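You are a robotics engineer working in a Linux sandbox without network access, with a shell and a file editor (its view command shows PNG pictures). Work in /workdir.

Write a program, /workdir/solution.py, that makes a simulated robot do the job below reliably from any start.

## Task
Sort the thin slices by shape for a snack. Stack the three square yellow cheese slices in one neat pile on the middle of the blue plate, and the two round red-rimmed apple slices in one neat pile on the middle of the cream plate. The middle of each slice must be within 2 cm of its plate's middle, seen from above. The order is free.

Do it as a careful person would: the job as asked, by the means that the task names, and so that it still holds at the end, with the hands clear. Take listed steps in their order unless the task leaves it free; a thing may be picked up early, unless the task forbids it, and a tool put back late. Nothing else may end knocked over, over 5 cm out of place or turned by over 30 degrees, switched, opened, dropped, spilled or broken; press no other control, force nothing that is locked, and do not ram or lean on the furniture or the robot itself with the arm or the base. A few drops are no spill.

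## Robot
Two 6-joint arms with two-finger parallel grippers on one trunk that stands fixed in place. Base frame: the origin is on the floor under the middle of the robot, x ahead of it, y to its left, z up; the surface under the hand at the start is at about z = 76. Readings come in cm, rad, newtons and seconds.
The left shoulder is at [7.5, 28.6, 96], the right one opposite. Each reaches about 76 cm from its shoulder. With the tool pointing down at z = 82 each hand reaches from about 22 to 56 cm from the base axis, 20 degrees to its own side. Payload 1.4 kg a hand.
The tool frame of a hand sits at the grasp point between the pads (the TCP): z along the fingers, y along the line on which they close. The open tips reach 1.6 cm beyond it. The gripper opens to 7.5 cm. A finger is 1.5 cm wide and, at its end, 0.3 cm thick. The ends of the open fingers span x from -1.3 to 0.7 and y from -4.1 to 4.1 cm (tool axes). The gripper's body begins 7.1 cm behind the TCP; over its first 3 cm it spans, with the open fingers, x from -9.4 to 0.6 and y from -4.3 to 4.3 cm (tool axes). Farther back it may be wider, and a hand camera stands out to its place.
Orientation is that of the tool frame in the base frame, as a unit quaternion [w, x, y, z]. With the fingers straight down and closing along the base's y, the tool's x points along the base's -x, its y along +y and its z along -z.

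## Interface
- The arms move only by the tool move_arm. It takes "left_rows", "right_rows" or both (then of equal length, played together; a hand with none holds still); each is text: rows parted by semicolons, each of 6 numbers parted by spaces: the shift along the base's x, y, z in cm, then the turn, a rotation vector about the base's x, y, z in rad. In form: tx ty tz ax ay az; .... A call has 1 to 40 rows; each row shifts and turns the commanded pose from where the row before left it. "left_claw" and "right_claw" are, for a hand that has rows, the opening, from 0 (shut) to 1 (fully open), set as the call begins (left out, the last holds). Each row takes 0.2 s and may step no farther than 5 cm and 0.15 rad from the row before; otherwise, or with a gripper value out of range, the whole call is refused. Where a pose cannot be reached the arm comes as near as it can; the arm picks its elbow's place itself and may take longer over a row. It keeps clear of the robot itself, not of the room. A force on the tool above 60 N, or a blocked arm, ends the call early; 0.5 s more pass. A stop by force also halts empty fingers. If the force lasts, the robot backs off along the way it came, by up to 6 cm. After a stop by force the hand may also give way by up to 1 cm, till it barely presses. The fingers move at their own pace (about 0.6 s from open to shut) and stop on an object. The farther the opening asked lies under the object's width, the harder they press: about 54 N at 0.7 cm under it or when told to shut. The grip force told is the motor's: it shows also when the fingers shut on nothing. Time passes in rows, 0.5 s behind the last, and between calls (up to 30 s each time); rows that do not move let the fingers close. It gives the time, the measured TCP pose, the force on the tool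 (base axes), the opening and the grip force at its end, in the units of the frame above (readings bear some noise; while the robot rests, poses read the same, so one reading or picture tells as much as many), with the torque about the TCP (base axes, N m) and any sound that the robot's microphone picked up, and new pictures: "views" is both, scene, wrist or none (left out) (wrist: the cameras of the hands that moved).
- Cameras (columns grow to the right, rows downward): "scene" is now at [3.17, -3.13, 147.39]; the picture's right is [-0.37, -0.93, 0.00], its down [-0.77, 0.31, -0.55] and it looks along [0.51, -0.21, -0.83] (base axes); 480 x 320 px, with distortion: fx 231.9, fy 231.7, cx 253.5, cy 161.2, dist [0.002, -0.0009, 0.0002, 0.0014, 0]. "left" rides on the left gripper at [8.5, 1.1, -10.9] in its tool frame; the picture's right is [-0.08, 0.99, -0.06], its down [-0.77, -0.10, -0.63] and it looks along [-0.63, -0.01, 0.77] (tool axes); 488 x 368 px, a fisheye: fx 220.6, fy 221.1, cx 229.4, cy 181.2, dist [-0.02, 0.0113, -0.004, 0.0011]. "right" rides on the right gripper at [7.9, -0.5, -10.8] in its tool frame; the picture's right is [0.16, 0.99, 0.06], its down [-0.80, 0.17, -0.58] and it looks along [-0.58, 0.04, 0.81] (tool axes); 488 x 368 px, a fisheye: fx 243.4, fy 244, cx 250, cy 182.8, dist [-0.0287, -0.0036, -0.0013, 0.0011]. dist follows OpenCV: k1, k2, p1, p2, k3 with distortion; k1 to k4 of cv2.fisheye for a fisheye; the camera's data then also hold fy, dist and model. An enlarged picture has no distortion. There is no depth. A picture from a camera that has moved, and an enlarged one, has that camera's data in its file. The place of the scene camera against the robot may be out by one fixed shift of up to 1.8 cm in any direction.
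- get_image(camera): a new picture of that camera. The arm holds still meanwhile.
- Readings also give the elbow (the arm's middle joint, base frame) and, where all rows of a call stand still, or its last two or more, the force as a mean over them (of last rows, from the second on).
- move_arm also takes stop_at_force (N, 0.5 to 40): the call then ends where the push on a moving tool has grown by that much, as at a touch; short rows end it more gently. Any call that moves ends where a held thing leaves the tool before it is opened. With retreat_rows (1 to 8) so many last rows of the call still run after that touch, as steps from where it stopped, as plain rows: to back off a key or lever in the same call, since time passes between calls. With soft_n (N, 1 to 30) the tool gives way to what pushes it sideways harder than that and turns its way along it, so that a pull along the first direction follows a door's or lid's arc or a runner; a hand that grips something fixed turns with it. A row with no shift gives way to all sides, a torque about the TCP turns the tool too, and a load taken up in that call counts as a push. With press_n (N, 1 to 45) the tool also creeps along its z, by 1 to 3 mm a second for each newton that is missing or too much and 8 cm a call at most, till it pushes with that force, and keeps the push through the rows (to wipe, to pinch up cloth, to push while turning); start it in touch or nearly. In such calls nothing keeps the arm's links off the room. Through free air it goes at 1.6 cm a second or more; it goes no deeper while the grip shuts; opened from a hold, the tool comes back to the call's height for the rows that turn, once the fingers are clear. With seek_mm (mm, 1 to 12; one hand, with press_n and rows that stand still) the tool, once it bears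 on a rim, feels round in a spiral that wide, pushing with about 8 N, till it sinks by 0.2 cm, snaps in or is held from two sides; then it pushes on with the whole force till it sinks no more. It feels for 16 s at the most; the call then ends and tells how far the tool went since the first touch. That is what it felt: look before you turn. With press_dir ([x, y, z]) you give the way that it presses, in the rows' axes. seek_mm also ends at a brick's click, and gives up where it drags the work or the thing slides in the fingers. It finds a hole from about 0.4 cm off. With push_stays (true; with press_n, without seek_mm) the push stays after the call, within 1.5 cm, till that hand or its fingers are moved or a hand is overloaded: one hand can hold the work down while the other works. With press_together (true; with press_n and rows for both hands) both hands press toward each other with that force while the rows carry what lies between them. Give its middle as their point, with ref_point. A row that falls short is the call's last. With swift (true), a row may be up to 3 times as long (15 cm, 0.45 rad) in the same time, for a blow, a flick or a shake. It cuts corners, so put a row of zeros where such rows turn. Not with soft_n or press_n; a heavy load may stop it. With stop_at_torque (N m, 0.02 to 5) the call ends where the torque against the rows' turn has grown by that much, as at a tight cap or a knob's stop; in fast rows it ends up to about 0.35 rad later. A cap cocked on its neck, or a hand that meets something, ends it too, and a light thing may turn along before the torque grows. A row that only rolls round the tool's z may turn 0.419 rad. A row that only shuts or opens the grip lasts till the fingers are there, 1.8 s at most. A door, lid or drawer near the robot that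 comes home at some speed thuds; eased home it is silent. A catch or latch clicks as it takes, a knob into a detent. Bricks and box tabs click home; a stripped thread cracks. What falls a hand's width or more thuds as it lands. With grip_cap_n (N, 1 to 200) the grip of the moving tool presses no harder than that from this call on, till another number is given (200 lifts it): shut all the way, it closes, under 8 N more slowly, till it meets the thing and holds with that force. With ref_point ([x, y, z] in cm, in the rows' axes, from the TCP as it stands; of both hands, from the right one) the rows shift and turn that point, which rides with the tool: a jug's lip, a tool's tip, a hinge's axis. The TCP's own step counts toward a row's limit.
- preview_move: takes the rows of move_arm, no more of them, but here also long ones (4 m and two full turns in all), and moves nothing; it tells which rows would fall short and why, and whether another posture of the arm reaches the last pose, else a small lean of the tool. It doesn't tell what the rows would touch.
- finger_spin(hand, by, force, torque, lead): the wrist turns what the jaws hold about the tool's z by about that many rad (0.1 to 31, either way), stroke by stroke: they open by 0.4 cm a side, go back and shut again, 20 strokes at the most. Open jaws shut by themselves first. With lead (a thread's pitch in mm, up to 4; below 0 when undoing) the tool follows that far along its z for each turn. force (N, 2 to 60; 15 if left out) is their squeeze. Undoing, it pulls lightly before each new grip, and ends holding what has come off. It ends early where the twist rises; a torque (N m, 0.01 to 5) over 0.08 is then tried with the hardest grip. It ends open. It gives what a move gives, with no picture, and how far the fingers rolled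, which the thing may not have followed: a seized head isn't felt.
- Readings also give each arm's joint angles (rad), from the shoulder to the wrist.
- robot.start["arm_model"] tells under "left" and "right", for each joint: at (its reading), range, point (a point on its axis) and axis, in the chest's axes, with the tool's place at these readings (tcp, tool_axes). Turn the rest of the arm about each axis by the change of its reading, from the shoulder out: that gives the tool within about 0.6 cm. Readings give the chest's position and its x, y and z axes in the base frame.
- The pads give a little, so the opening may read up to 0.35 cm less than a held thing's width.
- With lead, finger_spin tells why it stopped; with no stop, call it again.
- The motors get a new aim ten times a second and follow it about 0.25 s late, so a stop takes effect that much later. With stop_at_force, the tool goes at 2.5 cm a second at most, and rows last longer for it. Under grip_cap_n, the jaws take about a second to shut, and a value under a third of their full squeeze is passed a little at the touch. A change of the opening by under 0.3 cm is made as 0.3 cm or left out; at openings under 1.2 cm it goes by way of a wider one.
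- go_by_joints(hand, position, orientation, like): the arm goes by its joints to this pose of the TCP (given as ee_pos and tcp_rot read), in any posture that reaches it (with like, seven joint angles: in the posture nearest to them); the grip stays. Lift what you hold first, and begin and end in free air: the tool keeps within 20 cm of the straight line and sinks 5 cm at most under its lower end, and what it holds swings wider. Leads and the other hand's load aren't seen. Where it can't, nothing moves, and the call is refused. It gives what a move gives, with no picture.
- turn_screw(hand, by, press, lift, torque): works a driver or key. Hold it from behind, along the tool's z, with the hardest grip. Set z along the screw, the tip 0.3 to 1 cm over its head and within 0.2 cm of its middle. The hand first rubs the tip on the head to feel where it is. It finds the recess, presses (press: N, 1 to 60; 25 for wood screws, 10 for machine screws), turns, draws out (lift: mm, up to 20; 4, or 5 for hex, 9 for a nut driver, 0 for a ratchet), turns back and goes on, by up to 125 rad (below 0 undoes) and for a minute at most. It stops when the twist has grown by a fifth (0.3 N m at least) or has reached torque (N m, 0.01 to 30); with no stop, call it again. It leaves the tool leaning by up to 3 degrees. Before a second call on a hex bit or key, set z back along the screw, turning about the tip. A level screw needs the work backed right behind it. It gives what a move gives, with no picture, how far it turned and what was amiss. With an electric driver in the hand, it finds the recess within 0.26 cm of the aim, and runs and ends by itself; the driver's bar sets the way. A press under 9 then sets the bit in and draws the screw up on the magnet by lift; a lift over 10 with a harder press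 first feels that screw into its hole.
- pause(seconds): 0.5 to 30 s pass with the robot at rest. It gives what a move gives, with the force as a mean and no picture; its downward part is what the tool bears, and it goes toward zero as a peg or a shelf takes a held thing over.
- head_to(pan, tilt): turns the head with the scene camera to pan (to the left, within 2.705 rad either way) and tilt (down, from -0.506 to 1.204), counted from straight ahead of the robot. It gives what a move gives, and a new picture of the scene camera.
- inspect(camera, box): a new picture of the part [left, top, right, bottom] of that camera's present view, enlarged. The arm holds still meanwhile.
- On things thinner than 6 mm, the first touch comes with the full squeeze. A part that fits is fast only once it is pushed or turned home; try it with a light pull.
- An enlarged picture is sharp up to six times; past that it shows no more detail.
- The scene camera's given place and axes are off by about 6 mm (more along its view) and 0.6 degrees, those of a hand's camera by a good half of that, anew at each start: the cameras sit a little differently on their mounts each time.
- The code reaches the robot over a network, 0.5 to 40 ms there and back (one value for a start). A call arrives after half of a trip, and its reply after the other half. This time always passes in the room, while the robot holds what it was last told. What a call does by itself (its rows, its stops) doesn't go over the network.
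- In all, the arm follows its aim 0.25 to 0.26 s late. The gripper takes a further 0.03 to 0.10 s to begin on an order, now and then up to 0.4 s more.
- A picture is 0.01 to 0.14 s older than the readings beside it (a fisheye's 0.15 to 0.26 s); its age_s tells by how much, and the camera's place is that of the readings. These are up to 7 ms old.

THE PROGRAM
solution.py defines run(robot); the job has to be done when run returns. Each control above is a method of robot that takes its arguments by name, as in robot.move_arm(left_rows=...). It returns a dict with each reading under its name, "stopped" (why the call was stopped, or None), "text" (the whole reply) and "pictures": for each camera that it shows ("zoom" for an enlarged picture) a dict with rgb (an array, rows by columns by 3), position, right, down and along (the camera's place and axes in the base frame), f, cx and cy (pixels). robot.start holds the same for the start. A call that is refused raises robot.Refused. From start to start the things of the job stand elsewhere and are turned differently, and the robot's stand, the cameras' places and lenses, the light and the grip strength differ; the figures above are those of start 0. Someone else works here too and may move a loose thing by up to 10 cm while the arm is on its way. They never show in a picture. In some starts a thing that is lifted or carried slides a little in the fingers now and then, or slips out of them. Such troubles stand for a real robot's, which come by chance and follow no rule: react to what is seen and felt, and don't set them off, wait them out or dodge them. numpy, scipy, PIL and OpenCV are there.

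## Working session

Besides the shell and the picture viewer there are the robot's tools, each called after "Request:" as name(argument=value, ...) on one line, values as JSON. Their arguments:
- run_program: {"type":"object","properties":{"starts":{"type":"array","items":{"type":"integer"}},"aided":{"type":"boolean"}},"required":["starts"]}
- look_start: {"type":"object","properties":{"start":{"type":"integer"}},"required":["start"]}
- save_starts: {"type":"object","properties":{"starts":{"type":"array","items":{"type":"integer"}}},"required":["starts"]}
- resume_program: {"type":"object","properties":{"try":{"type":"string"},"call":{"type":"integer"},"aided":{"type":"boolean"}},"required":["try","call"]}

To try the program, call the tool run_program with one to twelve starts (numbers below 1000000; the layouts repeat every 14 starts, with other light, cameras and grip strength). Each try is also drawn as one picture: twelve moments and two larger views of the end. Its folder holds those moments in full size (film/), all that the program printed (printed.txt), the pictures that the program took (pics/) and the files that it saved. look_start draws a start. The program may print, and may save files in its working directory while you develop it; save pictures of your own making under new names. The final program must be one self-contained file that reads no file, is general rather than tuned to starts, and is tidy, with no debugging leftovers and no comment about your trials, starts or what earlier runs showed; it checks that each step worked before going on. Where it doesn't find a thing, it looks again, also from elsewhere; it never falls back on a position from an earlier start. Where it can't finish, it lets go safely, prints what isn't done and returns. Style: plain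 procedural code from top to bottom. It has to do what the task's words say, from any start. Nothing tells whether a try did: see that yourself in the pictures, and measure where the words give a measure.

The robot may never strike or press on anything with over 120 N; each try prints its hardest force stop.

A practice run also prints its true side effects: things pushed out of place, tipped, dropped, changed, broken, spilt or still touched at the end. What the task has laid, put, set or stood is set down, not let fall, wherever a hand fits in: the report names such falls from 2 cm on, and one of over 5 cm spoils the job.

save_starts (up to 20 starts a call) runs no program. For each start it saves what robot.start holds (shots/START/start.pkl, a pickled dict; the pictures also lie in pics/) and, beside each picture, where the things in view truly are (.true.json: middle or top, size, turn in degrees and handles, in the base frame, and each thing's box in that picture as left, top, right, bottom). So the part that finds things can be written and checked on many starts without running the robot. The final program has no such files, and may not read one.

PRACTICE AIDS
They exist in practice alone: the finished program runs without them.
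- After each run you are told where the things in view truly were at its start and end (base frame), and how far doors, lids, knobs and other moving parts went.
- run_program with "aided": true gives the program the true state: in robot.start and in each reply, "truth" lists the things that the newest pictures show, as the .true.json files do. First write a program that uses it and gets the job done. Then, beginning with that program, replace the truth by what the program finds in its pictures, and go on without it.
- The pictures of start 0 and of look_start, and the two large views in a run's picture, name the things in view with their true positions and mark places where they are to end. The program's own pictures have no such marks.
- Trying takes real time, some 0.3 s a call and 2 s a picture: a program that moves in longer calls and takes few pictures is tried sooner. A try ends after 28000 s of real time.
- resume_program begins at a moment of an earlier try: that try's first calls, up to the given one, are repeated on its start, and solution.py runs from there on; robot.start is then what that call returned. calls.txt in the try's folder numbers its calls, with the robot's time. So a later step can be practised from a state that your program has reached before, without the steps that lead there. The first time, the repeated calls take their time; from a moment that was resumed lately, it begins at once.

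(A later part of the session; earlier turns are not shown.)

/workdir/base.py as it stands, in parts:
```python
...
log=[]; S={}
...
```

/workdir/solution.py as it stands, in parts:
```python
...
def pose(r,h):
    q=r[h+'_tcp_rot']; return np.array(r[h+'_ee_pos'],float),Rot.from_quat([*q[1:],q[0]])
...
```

View /workdir/o.png

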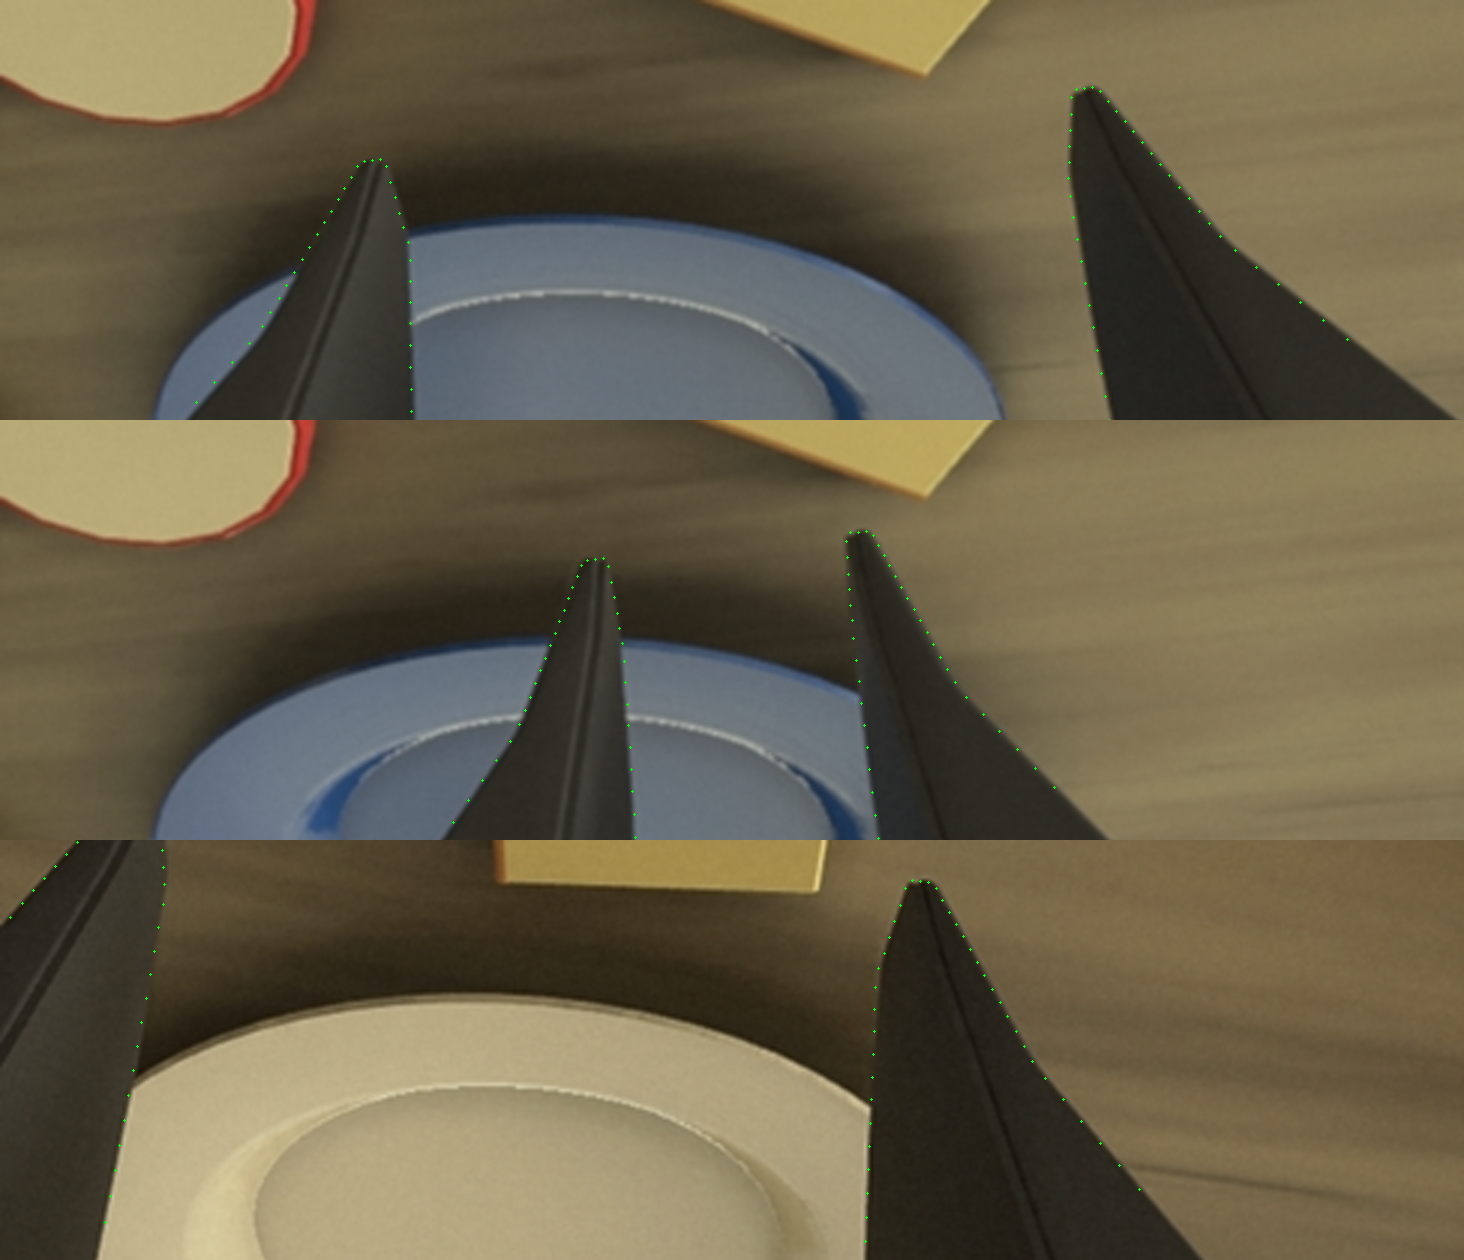

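```bash
mkdir -p /workdir/src; cd /workdir; cat > src/a_head.py <<'E'
"""Stack the cheese slices on the blue plate and the apple slices on the cream plate.

The head camera tells roughly where everything lies. The hand cameras, calibrated against
their own fingertips, then measure each slice and plate relative to the hand. Lengths are
in cm. The pose of a slice or plate is that of the middle of its top face or rim.
"""
import cv2
import numpy as np
from scipy.ndimage import gaussian_filter1d, maximum_filter, uniform_filter1d
from scipy.spatial.transform import Rotation

UP = np.array([0.0, 0.0, 1.0])
TABLE_GUESS = 76.0

CHEESE_HALF = np.array([2.9, 2.6])
CHEESE_BEVEL = 0.05
APPLE_RADIUS = 3.2
FLESH_RADIUS = 3.0
PLATE_RADIUS = 9.5
HEIGHT = {"cheese": 0.8, "apple": 0.9, "blue": 2.15, "cream": 2.15}
# Mixes of red, green and blue in which each kind stands out from what is around it.
CHANNEL = {"cheese": [0.5, 0.9, -0.6], "apple": [-0.3, 1.2, 0.1],
           "blue": [-1.0, 0.0, 1.0], "cream": [0.2, 0.4, 0.4]}

# One finger's outline as its hand's camera sees it: tool axes, y from the pad outward.
FINGER = np.array([[0.68, 1.36, -2.67], [0.68, 0.745, -1.19], [0.68, 0.26, 1.53],
                   [0.68, 0.0, 1.53], [-0.61, 0.0, 1.53], [-2.64, 0.0, -1.27]])
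E
cat > src/b_vision.py <<'E'


# ---------------------------------------------------------------- geometry

def turn(vector):
    return cv2.Rodrigues(np.asarray(vector, float))[0]


def turn_vector(matrix):
    return Rotation.from_matrix(matrix).as_rotvec()


def yaw_of(rot):
    return np.arctan2(rot[1, 0], rot[0, 0])


def tilt_between(a, b):
    return np.arccos(np.clip(a[:, 2] @ b[:, 2], -1, 1))


def apart(a, b):
    """Distance seen from above."""
    return np.hypot(a[0] - b[0], a[1] - b[1])


def along_chain(corners, counts):
    """Evenly spread points on a chain of corners, and the chain's direction at each."""
    points, tangents = [], []
    for a, b, n in zip(corners[:-1], corners[1:], counts):
        points.append(a + (b - a) * ((np.arange(n) + 0.5) / n)[:, None])
        tangents.append(np.tile((b - a) / np.linalg.norm(b - a), (n, 1)))
    return np.vstack(points), np.vstack(tangents)


def outline(kind):
    """Points and directions round a thing's top, anticlockwise, in its own frame."""
    if kind == "cheese":
        signs = np.array([[1, 1], [-1, 1], [-1, -1], [1, -1], [1, 1]])
        return along_chain(np.c_[signs * (CHEESE_HALF - CHEESE_BEVEL), np.zeros(5)], [16] * 4)
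    radius, n = (FLESH_RADIUS, 64) if kind == "apple" else (PLATE_RADIUS, 128)
    a = np.arange(n) * 2 * np.pi / n
    return radius * np.c_[np.cos(a), np.sin(a), 0 * a], np.c_[-np.sin(a), np.cos(a), 0 * a]


def finger_outline(width):
    corners = FINGER + [0, width / 2, 0]
    points, tangents = along_chain(corners, [6, 14, 3, 6, 14])
    return np.vstack([points, points * [1, -1, 1]]), np.vstack([tangents, tangents * [-1, 1, -1]])


# ---------------------------------------------------------------- seeing

def camera_of(picture):
    u, _, vt = np.linalg.svd(np.array([picture["right"], picture["down"], picture["along"]], float).T)
    cam = dict(picture, axes=u @ vt, position=np.array(picture["position"], float))
    cam["image"] = cv2.GaussianBlur(picture["rgb"].astype(np.float32), (0, 0), 0.6)
    cam["blocked"] = np.zeros(picture["rgb"].shape[:2], np.float32)
    return cam


def project(cam, points):
    x, y, z = np.moveaxis((points - cam["position"]) @ cam["axes"], -1, 0)
    k = cam.get("dist")
    if cam.get("model") == "fisheye":
        r = np.hypot(x, y) + 1e-9
        t = np.arctan2(r, z)
        scale = t * np.polyval([k[3], k[2], k[1], k[0], 1], t * t) / r
        a, b = x * scale, y * scale
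    else:
        a, b = x / np.maximum(z, 0.1), y / np.maximum(z, 0.1)
        if k is not None:
            r2 = np.minimum(a * a + b * b, 3.0)
            scale = np.polyval([k[4], k[1], k[0], 1], r2)
            a, b = (a * scale + 2 * k[2] * a * b + k[3] * (r2 + 2 * a * a),
                    b * scale + 2 * k[3] * a * b + k[2] * (r2 + 2 * b * b))
    return np.stack([cam["f"] * a + cam["cx"], cam.get("fy", cam["f"]) * b + cam["cy"]], -1)


def sample(image, pixels):
    pixels = pixels.astype(np.float32).reshape(len(pixels), -1, 2)
    return cv2.remap(image, pixels, None, cv2.INTER_LINEAR, borderMode=cv2.BORDER_REPLICATE)


def in_view(cam, pixels):
    rows, columns = cam["blocked"].shape
    inside = np.all((pixels > 3) & (pixels < [columns - 4, rows - 4]), axis=-1)
    if cam.get("model") == "fisheye":
        inside &= np.hypot(pixels[..., 0] - cam["cx"], pixels[..., 1] - cam["cy"]) < 0.93 * cam["f"]
    return inside & (sample(cam["blocked"], pixels).reshape(inside.shape) == 0)


def block(cam, points):
    """Mark the part of the picture that a body with these corners hides."""
    hull = cv2.convexHull(np.round(project(cam, points)).astype(np.int32))
    cv2.fillConvexPoly(cam["blocked"], hull, 1.0)
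    cv2.polylines(cam["blocked"], [hull], True, 1.0, 7)


def pixels_and_normals(cam, points, tangents):
    pixels = project(cam, points)
    ahead = project(cam, points + 0.01 * tangents) - pixels
    ahead /= np.linalg.norm(ahead, axis=1)[:, None] + 1e-12
    return pixels, np.c_[-ahead[:, 1], ahead[:, 0]]


def find_edges(cam, pixels, normals, reach, innermost):
    """How far out along each normal the picture's edge lies, and how strong it is."""
    steps = np.arange(-reach - 2, reach + 2.01, 0.25)
    colours = sample(cam["image"], pixels[:, None] + steps[:, None] * normals[:, None])
    slope = 4 * gaussian_filter1d(uniform_filter1d(colours, 3, axis=0), 2.0, axis=1, order=1)
    strength = np.linalg.norm(slope, axis=2)
    peaks = (strength >= np.roll(strength, 1, 1)) & (strength > np.roll(strength, -1, 1))
    strength = (strength * peaks)[:, 8:-8]
    steps = steps[8:-8]
    if innermost:
        best = np.argmax(strength >= np.maximum(4.0, 0.22 * strength.max(1))[:, None], axis=1)
    else:
        best = np.argmax(strength * np.exp(-0.5 * (steps / reach) ** 2), axis=1)
    return steps[best], strength[np.arange(len(best)), best]


def fit_outline(cam, model, pos, rot, spread, reaches, innermost=False):
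    """Move a rigid outline onto the picture's edges.

    spread tells how far it may shift (x, y, z) and turn (about x, y, z) from the given pose;
    reaches, how far from the outline an edge is sought in each round.
    """
    first_pos, first_rot = pos, rot
    prior = np.diag(1 / np.square(spread))
    for reach in reaches:
        per_cm = cam["f"] / np.linalg.norm(pos - cam["position"])
        pixels, normals = pixels_and_normals(cam, pos + model[0] @ rot.T, model[1] @ rot.T)
        offsets, strength = find_edges(cam, pixels, normals, max(2.0, reach * per_cm), innermost)
        edges = pixels + offsets[:, None] * normals
        visible = in_view(cam, pixels)
        usable = visible & (strength > 2.5)
        slack = max(0.7, 0.06 * per_cm)
        for width in (3, 2, 1):
            arms = model[0] @ rot.T
            pixels = project(cam, pos + arms)
            misses = np.sum((edges - pixels) * normals, axis=1)
            by_shift = np.stack([np.sum((project(cam, pos + arms + 0.01 * axis) - pixels) * normals, axis=1)
                                 for axis in np.eye(3)], axis=1) / 0.01
            jacobian = np.hstack([by_shift, np.cross(arms, by_shift)])
            scale = max(slack, width * reach * per_cm / 5)
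            weights = usable / (1 + (misses / scale) ** 2) ** 2 / (3 * slack) ** 2
            strayed = np.r_[pos - first_pos, turn_vector(rot @ first_rot.T)]
            step = np.linalg.solve(jacobian.T * weights @ jacobian + prior,
                                   jacobian.T @ (weights * misses) - prior @ strayed)
            pos, rot = pos + step[:3], turn(step[3:]) @ rot
    on_edge = usable & (np.abs(misses) < 1.5 * slack)
    return {"pos": pos, "rot": rot, "seen": visible.mean(), "support": on_edge.sum() / max(visible.sum(), 1),
            "contrast": np.median(strength[visible]) if visible.any() else 0.0}


def propose(cam, kind, centre, half, heights, level, count):
    """The likeliest poses of a kind in a square around centre, on planes at these heights."""
    cell = 0.5 if kind in ("blue", "cream") else 0.25
    points, tangents = outline(kind)
    size = int(np.linalg.norm(points, axis=1).max() / cell) + 2
    ticks = np.arange(-int(half / cell) - size, int(half / cell) + size + 1) * cell
    yaws = np.radians(np.arange(0, 180, 10) if kind == "cheese" else [0])
    found = []
    for height in heights:
        grid = centre + np.stack(np.broadcast_arrays(ticks[:, None], ticks, height), -1) @ level.T
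        pixels = project(cam, grid)
        plane = np.log(sample(cam["image"], pixels) + 25) @ np.float32(CHANNEL[kind])
        plane = cv2.GaussianBlur(plane, (0, 0), 1.0)
        slopes = np.array(np.gradient(plane))
        slopes *= in_view(cam, pixels) / (np.hypot(*slopes) + 0.04)
        scores = []
        for yaw in yaws:
            rot = turn(yaw * UP)
            cells = tuple((np.round(points @ rot.T / cell)[:, :2].astype(int) + size).T)
            inward = np.cross(UP, tangents @ rot.T)
            score = 0
            for axis in (0, 1):
                kernel = np.zeros((2 * size + 1,) * 2, np.float32)
                np.add.at(kernel, cells, inward[:, axis] / len(points))
                score = score + cv2.filter2D(slopes[axis], -1, kernel)
            scores.append(score[size:-size, size:-size])
        best = np.max(scores, axis=0)
        for i, j in np.argwhere((best == maximum_filter(best, size)) & (best > 0.1)):
            yaw = yaws[np.argmax([score[i, j] for score in scores])]
            found.append((best[i, j], grid[i + size, j + size], level @ turn(yaw * UP)))
    kept = []
    for score, pos, rot in sorted(found, key=lambda f: -f[0]):
        near = size * cell * 0.6 * cam["f"] / np.linalg.norm(pos - cam["position"])
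        if all(np.linalg.norm(project(cam, pos) - project(cam, other)) > near * 0.6 for other, _, _ in kept):
            kept.append((pos, rot, score))
        if len(kept) == count:
            break
    return kept
E
cat > lib.py <<'E'
import glob
for f in sorted(glob.glob('/workdir/src/*.py')): exec(compile(open(f).read(),f,'exec'))
import pickle,json
np.set_printoptions(precision=2,suppress=True,linewidth=220)
def truth(s):
    seen={}
    for c in ['scene','left','right']:
        for t in json.load(open(f'/workdir/shots/{s}/pics/000_{c}.true.json'))['things']:
            seen[tuple(t['centre'])]=t
    return conv(seen.values())
def conv(ts):
    out=[]; ts=list(ts)
    pl=sorted([t for t in ts if 'plate' in t['name']],key=lambda t:-t['centre'][1])
    for t in ts:
        k='cheese' if 'cheese' in t['name'] else 'apple' if 'apple' in t['name'] else ('blue' if t is pl[0] else 'cream')
        out.append(dict(kind=k,pos=np.array([*t['centre'][:2],t['foot_top_z'][1]]),rot=turn(np.radians(t['yaw'])*UP)))
    return out
def draw(cam,things,k=2,col=(0,255,0),im=None):
    if im is None: im=cv2.resize(cam['rgb'][:,:,::-1],None,fx=k,fy=k,interpolation=cv2.INTER_CUBIC)
    for t in things:
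        P=t['pos']+outline(t['kind'])[0]@t['rot'].T
        for p in project(cam,P): cv2.circle(im,tuple(np.round((p+.5)*k-.5).astype(int).tolist()),1,col,-1)
    return im
def tool(r,h):
    q=r[h+'_tcp_rot']; return np.array(r[h+'_ee_pos'],float),Rotation.from_quat([*q[1:],q[0]]).as_matrix()
E
cat > t1.py <<'E'
from lib import *
import time
def calib(cam,r,h):
    p,R=tool(r,h); P,T=finger_outline(r[h+'_width']); 
    px,n=pixels_and_normals(cam,p+P@R.T,T@R.T)
    sh=np.stack(np.meshgrid(np.arange(-1,1.01,.1),np.arange(-1,1.01,.1),np.arange(-2.1,2.11,.3)),-1).reshape(-1,3)@cam['axes'].T
    g=project(cam,p+P@R.T+sh[:,None])
    e=np.linalg.norm(sample(cam['image'],g+n)-sample(cam['image'],g-n),axis=2)
    d=sh[np.argmax(np.sqrt(e).mean(1))]
    f=fit_outline(cam,(P,T),p+d,R,[1,1,1,.001,.001,.001],(.2,.12,.1))
    return R.T@(f['pos']-p),f['support']
L=pickle.load(open('runs/003_start3/log.pkl','rb')); T0=truth(3)
L=[l for l in L if l['tag']=='view']
ims=[]
for l in L:
    h=l['h']; r=l['r']; cam=camera_of(r['pictures'][h]); p,R=tool(r,h)
    d,sup=calib(cam,r,h); cam['position']=cam['position']-R@d
    print(h,p,r[h+'_joint angles'],'finger',d,round(sup,2))
    F=[]
    for t in T0:
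        if t['kind']=='cream' or not in_view(cam,project(cam,t['pos'][None]))[0] or np.linalg.norm(t['pos']-cam['position'])>33: continue
        t0=time.time()
        c=propose(cam,t['kind'],t['pos'],3.5,(-2,-1,0,1,2),np.eye(3),1)
        if not c: print('   none'); continue
        f=fit_outline(cam,outline(t['kind']),c[0][0],c[0][1],[2,2,2,.08,.08,.3],(.5,.35,.25,.2,.15),t['kind']!='blue'); f['kind']=t['kind']; F.append(f)
        dy=(np.degrees(yaw_of(f['rot'])-yaw_of(t['rot']))+90)%180-90
        print('    %-6s rng %.0f sc %.2f sup %.2f seen %.2f con %.0f'%(t['kind'],np.linalg.norm(t['pos']-cam['position']),c[0][2],f['support'],f['seen'],f['contrast']),'d',f['pos']-t['pos'],'n',np.degrees(f['rot'][:2,2]),'dyaw %.1f'%dy if t['kind']=='cheese' else '')
    ims.append(draw(cam,F,1.5)[:400])
cv2.imwrite('o.png',np.vstack([np.hstack(ims[i*2+1:i*2+3]) for i in range(3)]))
E
time python3 t1.py
```

```text
left [34.1  11.51 88.41] [0.604, 0.183, 0.0, 2.007, 0.66, 1.759, 0.571] finger [-0.45  0.04  0.24] 1.0
    cheese rng 26 sc 0.75 sup 1.00 seen 1.00 con 53 d [-0.73  0.35  0.44] n [1.83 0.1 ] dyaw -1.3
    cheese rng 25 sc 0.76 sup 1.00 seen 1.00 con 42 d [-0.63  1.04 -0.08] n [3.07 0.27] dyaw -2.3
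    apple  rng 24 sc 0.86 sup 1.00 seen 1.00 con 52 d [ 0.12  0.62 -0.91] n [ 1.38 -1.35] 
    apple  rng 28 sc 0.85 sup 1.00 seen 1.00 con 47 d [-0.17  0.39 -1.08] n [ 1.62 -0.98] 
left [34.77 11.23 83.28] [0.616, 0.316, 0.0, 2.058, 0.545, 1.854, 0.915] finger [-0.46  0.01  0.21] 1.0
    cheese rng 24 sc 0.74 sup 1.00 seen 1.00 con 47 d [-0.42  0.17  0.16] n [ 2.14 -1.03] dyaw -0.7
    blue   rng 32 sc 0.59 sup 0.64 seen 1.00 con 18 d [ 1.57  1.03 -1.97] n [-0.26 -0.71] 
    cheese rng 19 sc 0.75 sup 0.92 seen 1.00 con 38 d [-0.04  0.48 -0.85] n [ 0.06 -1.39] dyaw -0.6
    apple  rng 19 sc 0.86 sup 1.00 seen 1.00 con 51 d [ 0.28  0.61 -0.83] n [ 1.42 -1.63] 
left [34.27 11.4  82.69] [0.56, 0.288, 0.0, 2.133, 0.428, 1.368, -0.641] finger [-0.48  0.04  0.21] 1.0
    cheese rng 15 sc 0.51 sup 0.86 seen 0.69 con 47 d [ 0.13  0.4  -0.58] n [-0.29 -0.53] dyaw -0.2
    blue   rng 25 sc 0.57 sup 0.93 seen 0.66 con 26 d [ 0.14  0.57 -1.33] n [ 2.02 -1.44] 
    cheese rng 25 sc 0.72 sup 0.89 seen 1.00 con 36 d [-0.4   2.79  0.52] n [-0.15 -2.48] dyaw -87.4
    apple  rng 20 sc 0.86 sup 1.00 seen 1.00 con 46 d [ 0.15  0.3  -0.87] n [ 2.17 -1.09] 
    apple  rng 33 sc 0.56 sup 0.58 seen 1.00 con 26 d [ 3.36 -3.44  1.06] n [ 0.44 -0.89] 
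left [25.51 -3.23 83.21] [1.031, 0.415, 0.0, 1.93, 0.442, 1.548, -0.024] finger [-0.46  0.06  0.24] 0.99
    cheese rng 21 sc 0.75 sup 1.00 seen 1.00 con 40 d [-0.01  0.94  0.09] n [ 1.63 -1.59] dyaw -1.1
    apple  rng 23 sc 0.84 sup 1.00 seen 1.00 con 41 d [ 0.54  0.44 -0.82] n [ 0.88 -1.68] 
left [33.54 -5.31 82.85] [0.93, 0.67, 0.0, 1.527, 0.682, 1.798, 0.71] finger [-0.46  0.    0.21] 1.0
    cheese rng 19 sc 0.76 sup 1.00 seen 1.00 con 39 d [0.22 0.8  0.18] n [ 1.33 -1.7 ] dyaw -0.4
    cheese rng 26 sc 0.73 sup 0.97 seen 1.00 con 35 d [-1.06  2.34  0.55] n [-0.41 -3.6 ] dyaw -88.4
    apple  rng 23 sc 0.85 sup 1.00 seen 1.00 con 54 d [ 0.88  1.12 -0.15] n [ 0.81 -2.31] 
    apple  rng 17 sc 0.86 sup 1.00 seen 1.00 con 42 d [ 0.64  0.76 -0.49] n [ 1.24 -1.49] 
left [45.08  6.41 84.52] [0.55, 0.653, 0.0, 1.496, 0.656, 1.599, 0.033] finger [-0.46  0.04  0.2 ] 1.0
    blue   rng 22 sc 0.69 sup 0.78 seen 0.85 con 21 d [-0.06  0.55 -0.95] n [-0.5  -1.05] 
    cheese rng 19 sc 0.76 sup 0.94 seen 0.98 con 42 d [-0.12  0.84  0.22] n [ 1.29 -0.49] dyaw -0.6
    apple  rng 16 sc 0.63 sup 1.00 seen 0.70 con 53 d [ 0.03  0.58 -0.26] n [0.37 0.07] 
    apple  rng 25 sc 0.57 sup 1.00 seen 0.66 con 44 d [-0.22 -0.72 -1.31] n [0.98 1.27] 
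left [52.08  5.87 85.87] [0.482, 0.892, 0.0, 1.026, 0.862, 1.559, -0.044] finger [-0.46  0.02  0.18] 1.0
    blue   rng 18 sc 0.51 sup 1.00 seen 0.59 con 19 d [ 0.09  0.51 -0.53] n [ 1.78 -1.67] 
left [40.23  6.29 84.06] [0.593, 0.848, 0.0, 1.18, 1.131, 1.56, 0.072] finger [-0.46  0.05  0.23] 1.0
    cheese rng 22 sc 0.49 sup 1.00 seen 0.59 con 54 d [-0.08  0.5   0.6 ] n [ 0.27 -1.14] dyaw -1.2
    blue   rng 26 sc 0.71 sup 0.77 seen 1.00 con 21 d [ 0.07  0.38 -0.56] n [ 1.27 -0.29] 
    cheese rng 21 sc 0.76 sup 1.00 seen 1.00 con 46 d [-0.33  0.91  0.58] n [1.65 1.85] dyaw -1.1
    apple  rng 19 sc 0.87 sup 1.00 seen 1.00 con 54 d [-0.08  0.54 -0.1 ] n [ 0.51 -0.58] 
    apple  rng 26 sc 0.85 sup 1.00 seen 1.00 con 48 d [-0.39  0.21 -0.35] n [ 1.83 -0.51] 
left [34.25 11.19 83.14] [0.494, 0.503, 0.0, 1.803, 0.841, 1.573, 0.819] finger [-0.47  0.03  0.23] 1.0
    cheese rng 25 sc 0.76 sup 0.91 seen 1.00 con 49 d [ 0.13  1.11 -0.81] n [-0.48 -3.27] dyaw -0.9
    blue   rng 31 sc 0.49 sup 0.55 seen 1.00 con 12 d [ 0.46  0.53 -1.39] n [ 0.81 -0.25] 
    cheese rng 21 sc 0.76 sup 1.00 seen 1.00 con 40 d [-0.43  0.73  0.16] n [3.08 0.31] dyaw -1.2
    apple  rng 21 sc 0.86 sup 1.00 seen 1.00 con 45 d [ 0.13  0.52 -0.62] n [ 1.3  -1.21] 
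    apple  rng 24 sc 0.86 sup 1.00 seen 1.00 con 46 d [-0.1   0.2  -0.71] n [ 1.46 -0.56] 
left [34.43 11.5  83.07] [0.691, 0.257, 0.0, 2.182, 0.407, 2.011, 0.958] finger [-0.45  0.04  0.22] 1.0
    cheese rng 24 sc 0.73 sup 1.00 seen 1.00 con 48 d [-0.37  0.14  0.14] n [ 1.71 -1.05] dyaw -0.9
    blue   rng 32 sc 0.57 sup 0.84 seen 1.00 con 22 d [-0.33  0.49 -0.87] n [ 1.84 -1.3 ] 
    cheese rng 18 sc 0.74 sup 0.89 seen 1.00 con 37 d [-0.2   0.73 -0.44] n [ 1.61 -1.17] dyaw -0.8
    apple  rng 19 sc 0.86 sup 1.00 seen 1.00 con 53 d [ 0.49  0.64 -0.78] n [ 1.29 -1.47] 
left [27.85 20.01 89.63] [0.429, -0.143, 0.0, 2.285, 0.742, 1.548, -0.084] finger [-0.46  0.04  0.22] 0.98
    cheese rng 29 sc 0.75 sup 1.00 seen 1.00 con 43 d [-1.29  0.92  0.02] n [-1.06  2.6 ] dyaw -1.2
    apple  rng 33 sc 0.85 sup 1.00 seen 1.00 con 46 d [-0.12  0.3  -1.46] n [ 1.39 -0.5 ] 
right [ 34.03 -11.61  88.37] [0.606, 0.178, 0.0, 2.014, 0.656, 1.765, 0.579] finger [-0.23 -0.19 -0.13] 1.0
    cheese rng 26 sc 0.80 sup 1.00 seen 1.00 con 48 d [1.05 0.99 1.45] n [-1.58 -1.62] dyaw -4.0
    cheese rng 24 sc 0.78 sup 0.98 seen 1.00 con 43 d [0.13 1.2  0.1 ] n [-3.45 -2.99] dyaw -3.8
    apple  rng 32 sc 0.84 sup 0.98 seen 1.00 con 59 d [2.01 1.27 1.33] n [-2.23 -2.11] 
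    apple  rng 21 sc 0.86 sup 1.00 seen 1.00 con 52 d [1.09 1.76 0.11] n [-2.19 -1.81] 
right [ 34.73 -11.26  83.43] [0.613, 0.314, 0.0, 2.053, 0.553, 1.847, 0.909] finger [-0.26 -0.2  -0.11] 0.97
    cheese rng 20 sc 0.63 sup 1.00 seen 0.80 con 48 d [1.   1.08 1.15] n [-2.25 -1.79] dyaw -3.9
    cheese rng 22 sc 0.77 sup 0.95 seen 1.00 con 43 d [-0.74  1.86  0.81] n [-0.73  0.66] dyaw -5.8
    apple  rng 16 sc 0.86 sup 1.00 seen 1.00 con 50 d [0.92 1.57 0.08] n [-2.52 -1.62] 
right [ 34.2  -11.42  82.6 ] [0.562, 0.288, 0.0, 2.135, 0.428, 1.37, -0.646] finger [-0.26 -0.17 -0.12] 0.98
    cheese rng 28 sc 0.73 sup 0.97 seen 1.00 con 76 d [0.77 0.42 0.75] n [-0.51 -2.  ] dyaw -3.0
    cheese rng 15 sc 0.80 sup 1.00 seen 1.00 con 48 d [-0.7   0.58  0.24] n [-2.01 -0.06] dyaw -4.5
    apple  rng 21 sc 0.76 sup 0.95 seen 1.00 con 50 d [0.24 1.16 0.14] n [-2.14 -1.29] 
right [25.71  3.06 83.07] [1.025, 0.417, 0.0, 1.936, 0.435, 1.548, -0.019] finger [-0.23 -0.19 -0.08] 0.99
    cheese rng 21 sc 0.77 sup 0.97 seen 1.00 con 40 d [-1.04  0.86  0.81] n [-0.48 -2.26] dyaw -4.4
    apple  rng 27 sc 0.71 sup 0.69 seen 1.00 con 44 d [-0.    1.09  0.79] n [-1.   -2.69] 
    apple  rng 17 sc 0.67 sup 1.00 seen 0.73 con 52 d [-1.13  1.31 -0.2 ] n [-1.15 -2.06] 
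right [33.55  5.6  83.12] [0.934, 0.67, 0.0, 1.518, 0.686, 1.799, 0.702] finger [-0.28 -0.19 -0.1 ] 0.99
    cheese rng 27 sc 0.69 sup 0.95 seen 1.00 con 51 d [0.74 1.04 1.77] n [-1.95 -3.43] dyaw -4.0
    cheese rng 18 sc 0.79 sup 1.00 seen 1.00 con 38 d [-0.56  1.66  0.53] n [-1.73 -2.4 ] dyaw -4.8
    apple  rng 20 sc 0.80 sup 0.97 seen 1.00 con 49 d [0.52 1.57 0.6 ] n [-2.05 -3.19] 
    apple  rng 19 sc 0.56 sup 1.00 seen 0.61 con 52 d [-0.49  1.55 -0.98] n [-2.54 -1.15] 
right [45.39 -6.22 84.8 ] [0.55, 0.653, 0.0, 1.484, 0.658, 1.599, 0.033] finger [-0.24 -0.19 -0.1 ] 0.98
    cheese rng 21 sc 0.72 sup 1.00 seen 0.86 con 65 d [0.81 1.78 0.57] n [-1.67 -1.73] dyaw -4.3
    apple  rng 27 sc 0.80 sup 1.00 seen 1.00 con 66 d [1.38 1.91 0.66] n [-2.26 -2.5 ] 
right [51.85 -5.92 85.42] [0.483, 0.888, 0.0, 1.049, 0.848, 1.557, -0.038] finger [-0.24 -0.18 -0.09] 1.0
    blue   rng 32 sc 0.64 sup 0.59 seen 1.00 con 27 d [ 1.67 -1.67  2.2 ] n [-1.33 -0.11] 
right [39.89 -6.47 83.88] [0.595, 0.836, 0.0, 1.21, 1.115, 1.564, 0.073] finger [-0.24 -0.2  -0.09] 1.0
    cheese rng 23 sc 0.80 sup 1.00 seen 1.00 con 55 d [0.48 1.24 0.19] n [-1.74 -0.46] dyaw -3.9
    cheese rng 20 sc 0.60 sup 0.98 seen 0.70 con 50 d [-0.84  1.29 -0.01] n [-0.62 -1.76] dyaw -3.6
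    apple  rng 28 sc 0.84 sup 1.00 seen 1.00 con 58 d [ 1.08  1.48 -0.06] n [-2.12 -0.94] 
    apple  rng 19 sc 0.86 sup 1.00 seen 1.00 con 51 d [-0.07  1.78 -0.71] n [-1.41 -0.24] 
right [ 34.27 -11.33  83.31] [0.492, 0.497, 0.0, 1.805, 0.845, 1.576, 0.817] finger [-0.25 -0.19 -0.1 ] 0.99
    cheese rng 22 sc 0.80 sup 1.00 seen 1.00 con 52 d [1.03 0.48 0.55] n [-2.52  0.44] dyaw -5.2
    cheese rng 22 sc 0.73 sup 0.88 seen 1.00 con 42 d [-0.29  0.6   0.2 ] n [-2.41 -1.94] dyaw -4.0
    apple  rng 27 sc 0.75 sup 1.00 seen 0.83 con 60 d [2.06 0.86 0.1 ] n [-2.23 -0.85] 
    apple  rng 18 sc 0.86 sup 1.00 seen 1.00 con 52 d [ 0.83  1.01 -0.42] n [-2.03 -0.13] 
right [ 34.58 -11.6   82.97] [0.682, 0.264, 0.0, 2.175, 0.41, 2.004, 0.951] finger [-0.26 -0.17 -0.11] 1.0
    cheese rng 19 sc 0.48 sup 0.91 seen 0.67 con 44 d [2.2  1.94 0.9 ] n [-3.37 -0.99] dyaw 84.4
    cheese rng 21 sc 0.76 sup 0.98 seen 1.00 con 52 d [-0.92  2.11  0.95] n [-1.17 -0.15] dyaw -6.3
    apple  rng 14 sc 0.81 sup 1.00 seen 1.00 con 47 d [0.92 1.66 0.43] n [-3.   -2.59] 
right [ 27.89 -19.85  90.  ] [0.429, -0.152, 0.0, 2.276, 0.75, 1.541, -0.086] finger [-0.27 -0.2  -0.13] 1.0
    cheese rng 29 sc 0.79 sup 1.00 seen 1.00 con 53 d [ 0.11 -0.02  1.02] n [-1.67 -0.54] dyaw -4.3
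    apple  rng 31 sc 0.77 sup 0.97 seen 1.00 con 55 d [1.54 0.72 0.43] n [-1.3  -1.43] 
real	0m5.379s
user	0m5.325s
sys	0m0.283s
```

```bash
cd /workdir; cat > t2.py <<'E'
from lib import *
from scipy.optimize import least_squares
import sys
def calib(cam,r,h):
    p,R=tool(r,h); P,T=finger_outline(r[h+'_width']); 
    px,n=pixels_and_normals(cam,p+P@R.T,T@R.T)
    sh=np.stack(np.meshgrid(np.arange(-1,1.01,.1),np.arange(-1,1.01,.1),np.arange(-2.1,2.11,.3)),-1).reshape(-1,3)@cam['axes'].T
    g=project(cam,p+P@R.T+sh[:,None])
    e=np.linalg.norm(sample(cam['image'],g+n)-sample(cam['image'],g-n),axis=2)
    d=sh[np.argmax(np.sqrt(e).mean(1))]
    f=fit_outline(cam,(P,T),p+d,R,[1,1,1,.001,.001,.001],(.2,.12,.1))
    return R.T@(f['pos']-p),f['support']
def truecam(r,h,T0):
    cam=camera_of(r['pictures'][h]); p,R=tool(r,h)
    d,sup=calib(cam,r,h); cam['position']=cam['position']-R@d
    F=[]
    for t in T0:
        if not in_view(cam,project(cam,t['pos'][None]))[0] or np.linalg.norm(t['pos']-cam['position'])>50: continue
        c=propose(cam,t['kind'],t['pos'],4.5,(-2,0,2),np.eye(3),1)
        if not c: continue
        f=fit_outline(cam,outline(t['kind']),c[0][0],c[0][1],[2,2,2,.08,.08,.3],(.5,.35,.25,.2,.15),t['kind'] in('cheese','apple'))
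        if f['support']>.7 and f['seen']>.9: F.append((t,f))
    if len(F)<4: return None
    def mk(x): return dict(cam,position=cam['position']+x[:3],axes=turn(x[3:6])@cam['axes'])
    o=least_squares(lambda x:np.concatenate([project(mk(x),t['pos'])-project(cam,f['pos']) for t,f in F]),np.zeros(6),loss='cauchy',f_scale=1)
    if np.abs(o.fun).max()>2.5: return None
    x=o.x; out=[]
    for reach in (.3,.2,.2):
        c=mk(x); E=[]
        for t,f in F:
            P,T=outline(t['kind']); P=t['pos']+P@t['rot'].T; T=T@t['rot'].T
            px,n=pixels_and_normals(c,P,T); pc=c['f']/np.linalg.norm(t['pos']-c['position'])
            off,st=find_edges(c,px,n,max(2.5,reach*pc),t['kind'] in('cheese','apple'))
            E.append((P,np.cross(T,UP),px+off[:,None]*n,n))
        def res(y): return np.concatenate([((project(mk(y),P+y[6+i]*O)-e)*n).sum(1) for i,(P,O,e,n) in enumerate(E)])
        o=least_squares(res,np.r_[x,np.zeros(len(E))],loss='cauchy',f_scale=.5); x=o.x[:6]
    c=mk(x); Rr=turn(x[3:6]); dp=c['position']+Rr@(p-cam['position'])-p
    return c,dp,np.degrees(x[3:6]),[(t['kind'],np.linalg.norm(t['pos']-c['position']),o.x[6+i]) for i,(t,f) in enumerate(F)]
if __name__=='__main__':
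    S=[];D=[]
    for s in range(74):
        st=pickle.load(open(f'shots/{s}/start.pkl','rb'))
        for h in('left','right'):
            o=truecam(st,h,truth(s))
            if o: S+=o[3]; D.append(np.r_[o[1],o[2]])
    D=np.array(D); print(len(D),'tcp err mean',D.mean(0),'sd',D.std(0),'max',abs(D).max(0))
    for run,s in(('002_start0',0),('003_start3',3)):
        for l in pickle.load(open(f'runs/{run}/log.pkl','rb')):
            if l['tag']=='view':
                o=truecam(l['r'],l['h'],truth(s))
                if o: S+=o[3]; print(s,l['h'],l['r'][l['h']+'_joint angles'],o[1],o[2])
    for k in HEIGHT:
        for a,b in((10,22),(22,30),(30,40),(40,50)):
            v=[x[2] for x in S if x[0]==k and a<=x[1]<b]
            if v: print(k,a,b,len(v),'%.3f %.3f'%(np.median(v),np.std(v)))
E
time python3 t2.py
```

```text
128 tcp err mean [-0.16 -0.02  0.1  -0.09 -0.8   0.57] sd [0.22 0.5  0.16 1.46 2.68 2.11] max [1.46 1.21 0.44 3.44 9.98 5.37]
0 left [0.553, 0.291, 0.0, 2.105, 0.466, 1.353, -0.654] [0.13 0.24 0.05] [1.54 1.97 1.04]
0 left [1.037, 0.408, 0.0, 1.941, 0.435, 1.56, -0.014] [ 0.45  1.12 -0.24] [1.97 1.51 0.99]
0 left [0.934, 0.658, 0.0, 1.534, 0.672, 1.796, 0.703] [ 0.18  0.83 -0.24] [1.97 1.03 0.58]
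3 left [0.604, 0.183, 0.0, 2.007, 0.66, 1.759, 0.571] [-0.35 -0.44  0.43] [-1.33 -2.78  0.36]
3 left [0.616, 0.316, 0.0, 2.058, 0.545, 1.854, 0.915] [-0.46 -0.42  0.61] [-1.46 -2.59  1.08]
3 left [0.56, 0.288, 0.0, 2.133, 0.428, 1.368, -0.641] [-0.62 -0.14  0.73] [-1.38 -3.63  0.67]
3 left [1.031, 0.415, 0.0, 1.93, 0.442, 1.548, -0.024] [-0.58 -0.72  0.14] [-1.5  -2.38  0.81]
3 left [0.93, 0.67, 0.0, 1.527, 0.682, 1.798, 0.71] [-0.6  -0.66  0.13] [-1.58 -2.37  0.35]
3 left [0.593, 0.848, 0.0, 1.18, 1.131, 1.56, 0.072] [-0.32 -0.42  0.35] [-0.49 -3.49  0.97]
3 left [0.494, 0.503, 0.0, 1.803, 0.841, 1.573, 0.819] [-0.27 -0.45  0.21] [-0.81 -3.28  0.45]
3 left [0.691, 0.257, 0.0, 2.182, 0.407, 2.011, 0.958] [-0.52 -0.42  0.55] [-1.56 -2.01  0.78]
3 left [0.429, -0.143, 0.0, 2.285, 0.742, 1.548, -0.084] [-0.42 -0.33  0.36] [-1.39 -3.48  0.34]
3 right [0.606, 0.178, 0.0, 2.014, 0.656, 1.765, 0.579] [-0.1  -0.95 -0.33] [-2.42  1.6   3.84]
3 right [0.562, 0.288, 0.0, 2.135, 0.428, 1.37, -0.646] [ 0.42 -0.6  -0.29] [-1.03  1.86  4.29]
3 right [0.595, 0.836, 0.0, 1.21, 1.115, 1.564, 0.073] [ 0.45 -0.98 -0.09] [-0.56  2.45  3.74]
cheese 10 22 9 0.082 0.038
cheese 22 30 54 0.058 0.035
cheese 30 40 210 0.055 0.038
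cheese 40 50 87 0.049 0.066
apple 10 22 10 -0.031 0.031
apple 22 30 53 -0.050 0.046
apple 30 40 129 -0.037 0.020
apple 40 50 63 -0.028 0.023
blue 22 30 1 -0.063 0.000
blue 30 40 25 0.050 0.048
blue 40 50 46 0.053 0.031
cream 30 40 30 0.073 0.041
cream 40 50 49 0.097 0.048
real	1m0.370s
user	0m59.623s
sys	0m1.325s
```

```bash
cd /workdir; sed -i 's/^CHEESE_BEVEL = 0.05\n//; s/FLESH_RADIUS = 3.0/FLESH_RADIUS = 2.96/; s/PLATE_RADIUS = 9.5$/PLATE_RADIUS = 9.55/' src/a_head.py; sed -i '/^CHEESE_BEVEL/d' src/a_head.py; sed -i 's/signs \* (CHEESE_HALF - CHEESE_BEVEL)/signs * CHEESE_HALF/' src/b_vision.py
cat > src/c_arm.py <<'E'


# ---------------------------------------------------------------- the arms

JOINTS = [0, 1, 3, 4, 5, 6]
# How far each joint's aim has to lead it before it moves, until that has been felt.
PLAY = np.array([0.002, 0.007, 0.006, 0.003, 0.002, 0.002])


def new_arm(robot, hand):
    arm = {"robot": robot, "hand": hand, "model": robot.start["arm_model"][hand],
           "chest": np.array(robot.start["chest position"], float), "lead": np.array([-PLAY, PLAY]),
           "camera_shifts": []}
    read(arm, robot.start)
    arm["aim"] = arm["pos"], arm["rot"]
    return arm


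def read(arm, reply):
    hand = arm["hand"]
    w, x, y, z = reply[hand + "_tcp_rot"]
    arm["pos"] = np.array(reply[hand + "_ee_pos"], float)
    arm["rot"] = Rotation.from_quat([x, y, z, w]).as_matrix()
    arm["joints"] = np.array(reply[hand + "_joint angles"], float)[JOINTS]
    arm["width"] = reply[hand + "_width"]
    arm["force"] = np.array(reply[hand + "_ft_force"], float)


def kinematics(arm, joints):
    """The tool's place, its axes and the arm's Jacobian at these joint angles."""
    model = arm["model"]
    rot, shift, axes, points = np.eye(3), arm["chest"], [], []
    for j, angle in zip(JOINTS, joints):
        axes.append(rot @ model["axis"][j])
        points.append(rot @ model["point"][j] + shift)
        rot = turn(axes[-1] * (angle - model["at"][j])) @ rot
        shift = points[-1] - rot @ model["point"][j]
    pos = rot @ model["tcp"] + shift
    jacobian = np.vstack([np.cross(axes, pos - np.array(points)).T, np.array(axes).T])
    return pos, rot @ np.array(model["tool_axes"]).T, jacobian


def difference(pose, other):
    return np.r_[pose[0] - other[0], turn_vector(pose[1] @ other[1].T)]


def tool_axes(heading, pitch):
    """Fingers down, leaning by pitch toward heading, and closing level across it."""
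    return turn(heading * UP) @ turn([0, np.pi - pitch, 0])


def play_rows(arm, poses, **options):
    """Move the aim through these poses; tells whether the arm went all the way."""
    hand = arm["hand"]
    rows = [difference(b, a) for a, b in zip([arm["aim"]] + poses, poses)]
    options[hand + "_rows"] = "; ".join(" ".join(f"{v:.5f}" for v in row) for row in rows)
    reply = arm["robot"].move_arm(**options)
    read(arm, reply)
    whole = not reply["stopped"] and "out of reach" not in reply["text"]
    arm["aim"] = poses[-1] if whole else (arm["pos"], arm["rot"])
    return whole


def between(first, last, shares):
    step = difference(last, first)
    return [(first[0] + s * step[:3], turn(s * step[3:]) @ first[1]) for s in shares]


def glide(arm, pos, rot, pace=3.0):
    """Go straight to a pose, easing in and out."""
    step = difference((pos, rot), arm["aim"])
    n = int(np.ceil(1.6 * max(np.linalg.norm(step[:3]) / pace, np.linalg.norm(step[3:]) / 0.14))) + 1
    poses = between(arm["aim"], (pos, rot), (1 - np.cos(np.pi * np.arange(1, n + 1) / n)) / 2)
    return all(play_rows(arm, poses[i:i + 40]) for i in range(0, n, 40))


def nudge(arm, pos, rot):
    """One short, slow move to a pose, each joint's aim leading it by what its friction takes."""
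    before = arm["joints"]
    jacobian = kinematics(arm, before)[2]
    wanted = np.linalg.solve(jacobian, difference((pos, rot), (arm["pos"], arm["rot"])))
    lead = np.linalg.solve(jacobian, difference(arm["aim"], (arm["pos"], arm["rot"])))
    way = (wanted > 0).astype(int), np.arange(6)
    moving = np.abs(wanted) > 0.001
    extra = jacobian @ np.where(moving, arm["lead"][way], lead - wanted)
    aim = pos + extra[:3], turn(extra[3:]) @ rot
    step = difference(aim, arm["aim"])
    n = int(min(30, 2 + max(np.linalg.norm(step[:3]) / 0.5, np.linalg.norm(step[3:]) / 0.03)))
    if not play_rows(arm, between(arm["aim"], aim, np.arange(1, n + 1) / n)):
        return False
    lead = np.linalg.solve(kinematics(arm, arm["joints"])[2], difference(aim, (arm["pos"], arm["rot"])))
    arm["lead"][way] = np.where(moving, np.clip(lead, -4 * PLAY, 4 * PLAY), arm["lead"][way])
    return True
E
cat > dev.py <<'E'

import pickle as _pk
np.set_printoptions(precision=2,suppress=True,linewidth=220)
class _Log:
    def __init__(s,r): s.r=r; s.start=r.start; s.Refused=r.Refused; s.log=[('start',{},r.start)]
    def __getattr__(s,n):
        def f(**k):
            o=getattr(s.r,n)(**k); s.log.append((n,k,o)); return o
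        return f
_run=run
def run(robot):
    L=_Log(robot)
    try: _run(L)
    finally: _pk.dump(L.log,open('log.pkl','wb'))
E
cat > exp.py <<'E'
def run(robot):
    rng=np.random.default_rng(0)
    for hand,sg in(('left',1),('right',-1)):
        arm=new_arm(robot,hand)
        print(kinematics(arm,arm['joints'])[0]-arm['pos'])
        glide(arm,np.array([25,45*sg,98.]),tool_axes(.6*sg,0))
        if sg==1: L=arm
    for p,hd,pt in (([30,12,85.],-.3,.3),([52,8,85.],-.4,.4),([28,-2,85.],-1.3,.2)):
        p=np.array(p); R=tool_axes(hd,pt)
        glide(L,p+[0,0,6],R); glide(L,p+[0,0,3],R)
        for k,d in enumerate(([0,0,0],[.3,-.2,-.1],[-.2,.2,-1.2],[0,0,-2.2],[.1,.3,-2.0])):
            for i in range(4):
                nudge(L,p+d,R); e=difference((L['pos'],L['rot']),(p+d,R))
                print(k,i,e[:3],np.degrees(e[3:]),L['force'],(L['lead']*1000).round().astype(int).tolist())
                if np.abs(e[:3]).max()<.08: break
E
cat src/*.py exp.py dev.py > solution.py
python3 - <<'E'
import pickle,numpy as np
P=np.array([pickle.load(open(f'/workdir/shots/{s}/start.pkl','rb'))['left_ee_pos']+pickle.load(open(f'/workdir/shots/{s}/start.pkl','rb'))['right_ee_pos'] for s in range(74)])
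print(P.min(0),P.max(0)); print(P[P[:,1]>35]); print(P[P[:,4]<-30])
E
```

```text
[ 25.26   4.03  93.05  25.6  -29.04  93.04] [ 37.98  48.55 101.81  39.35  -3.98 102.2 ]
[[ 28.27  43.26 100.71  27.83 -18.4  101.79]
 [ 36.31  46.81  93.86  28.37 -17.56 101.37]
 [ 25.32  47.44  98.79  36.49 -15.16  93.61]
 [ 35.6   48.5   93.9   34.93 -18.29  96.09]
 [ 27.65  44.38 100.    30.24 -13.75 100.93]
 [ 25.26  47.49  97.02  31.14 -11.83  94.4 ]
 [ 35.65  48.55  93.83  29.67 -15.31  99.02]
 [ 27.6   44.02  99.29  30.12 -13.95  99.1 ]
 [ 35.61  48.53  93.93  28.16 -17.79 102.2 ]
 [ 28.37  43.46  97.61  39.35 -29.04  93.76]]
[]
```

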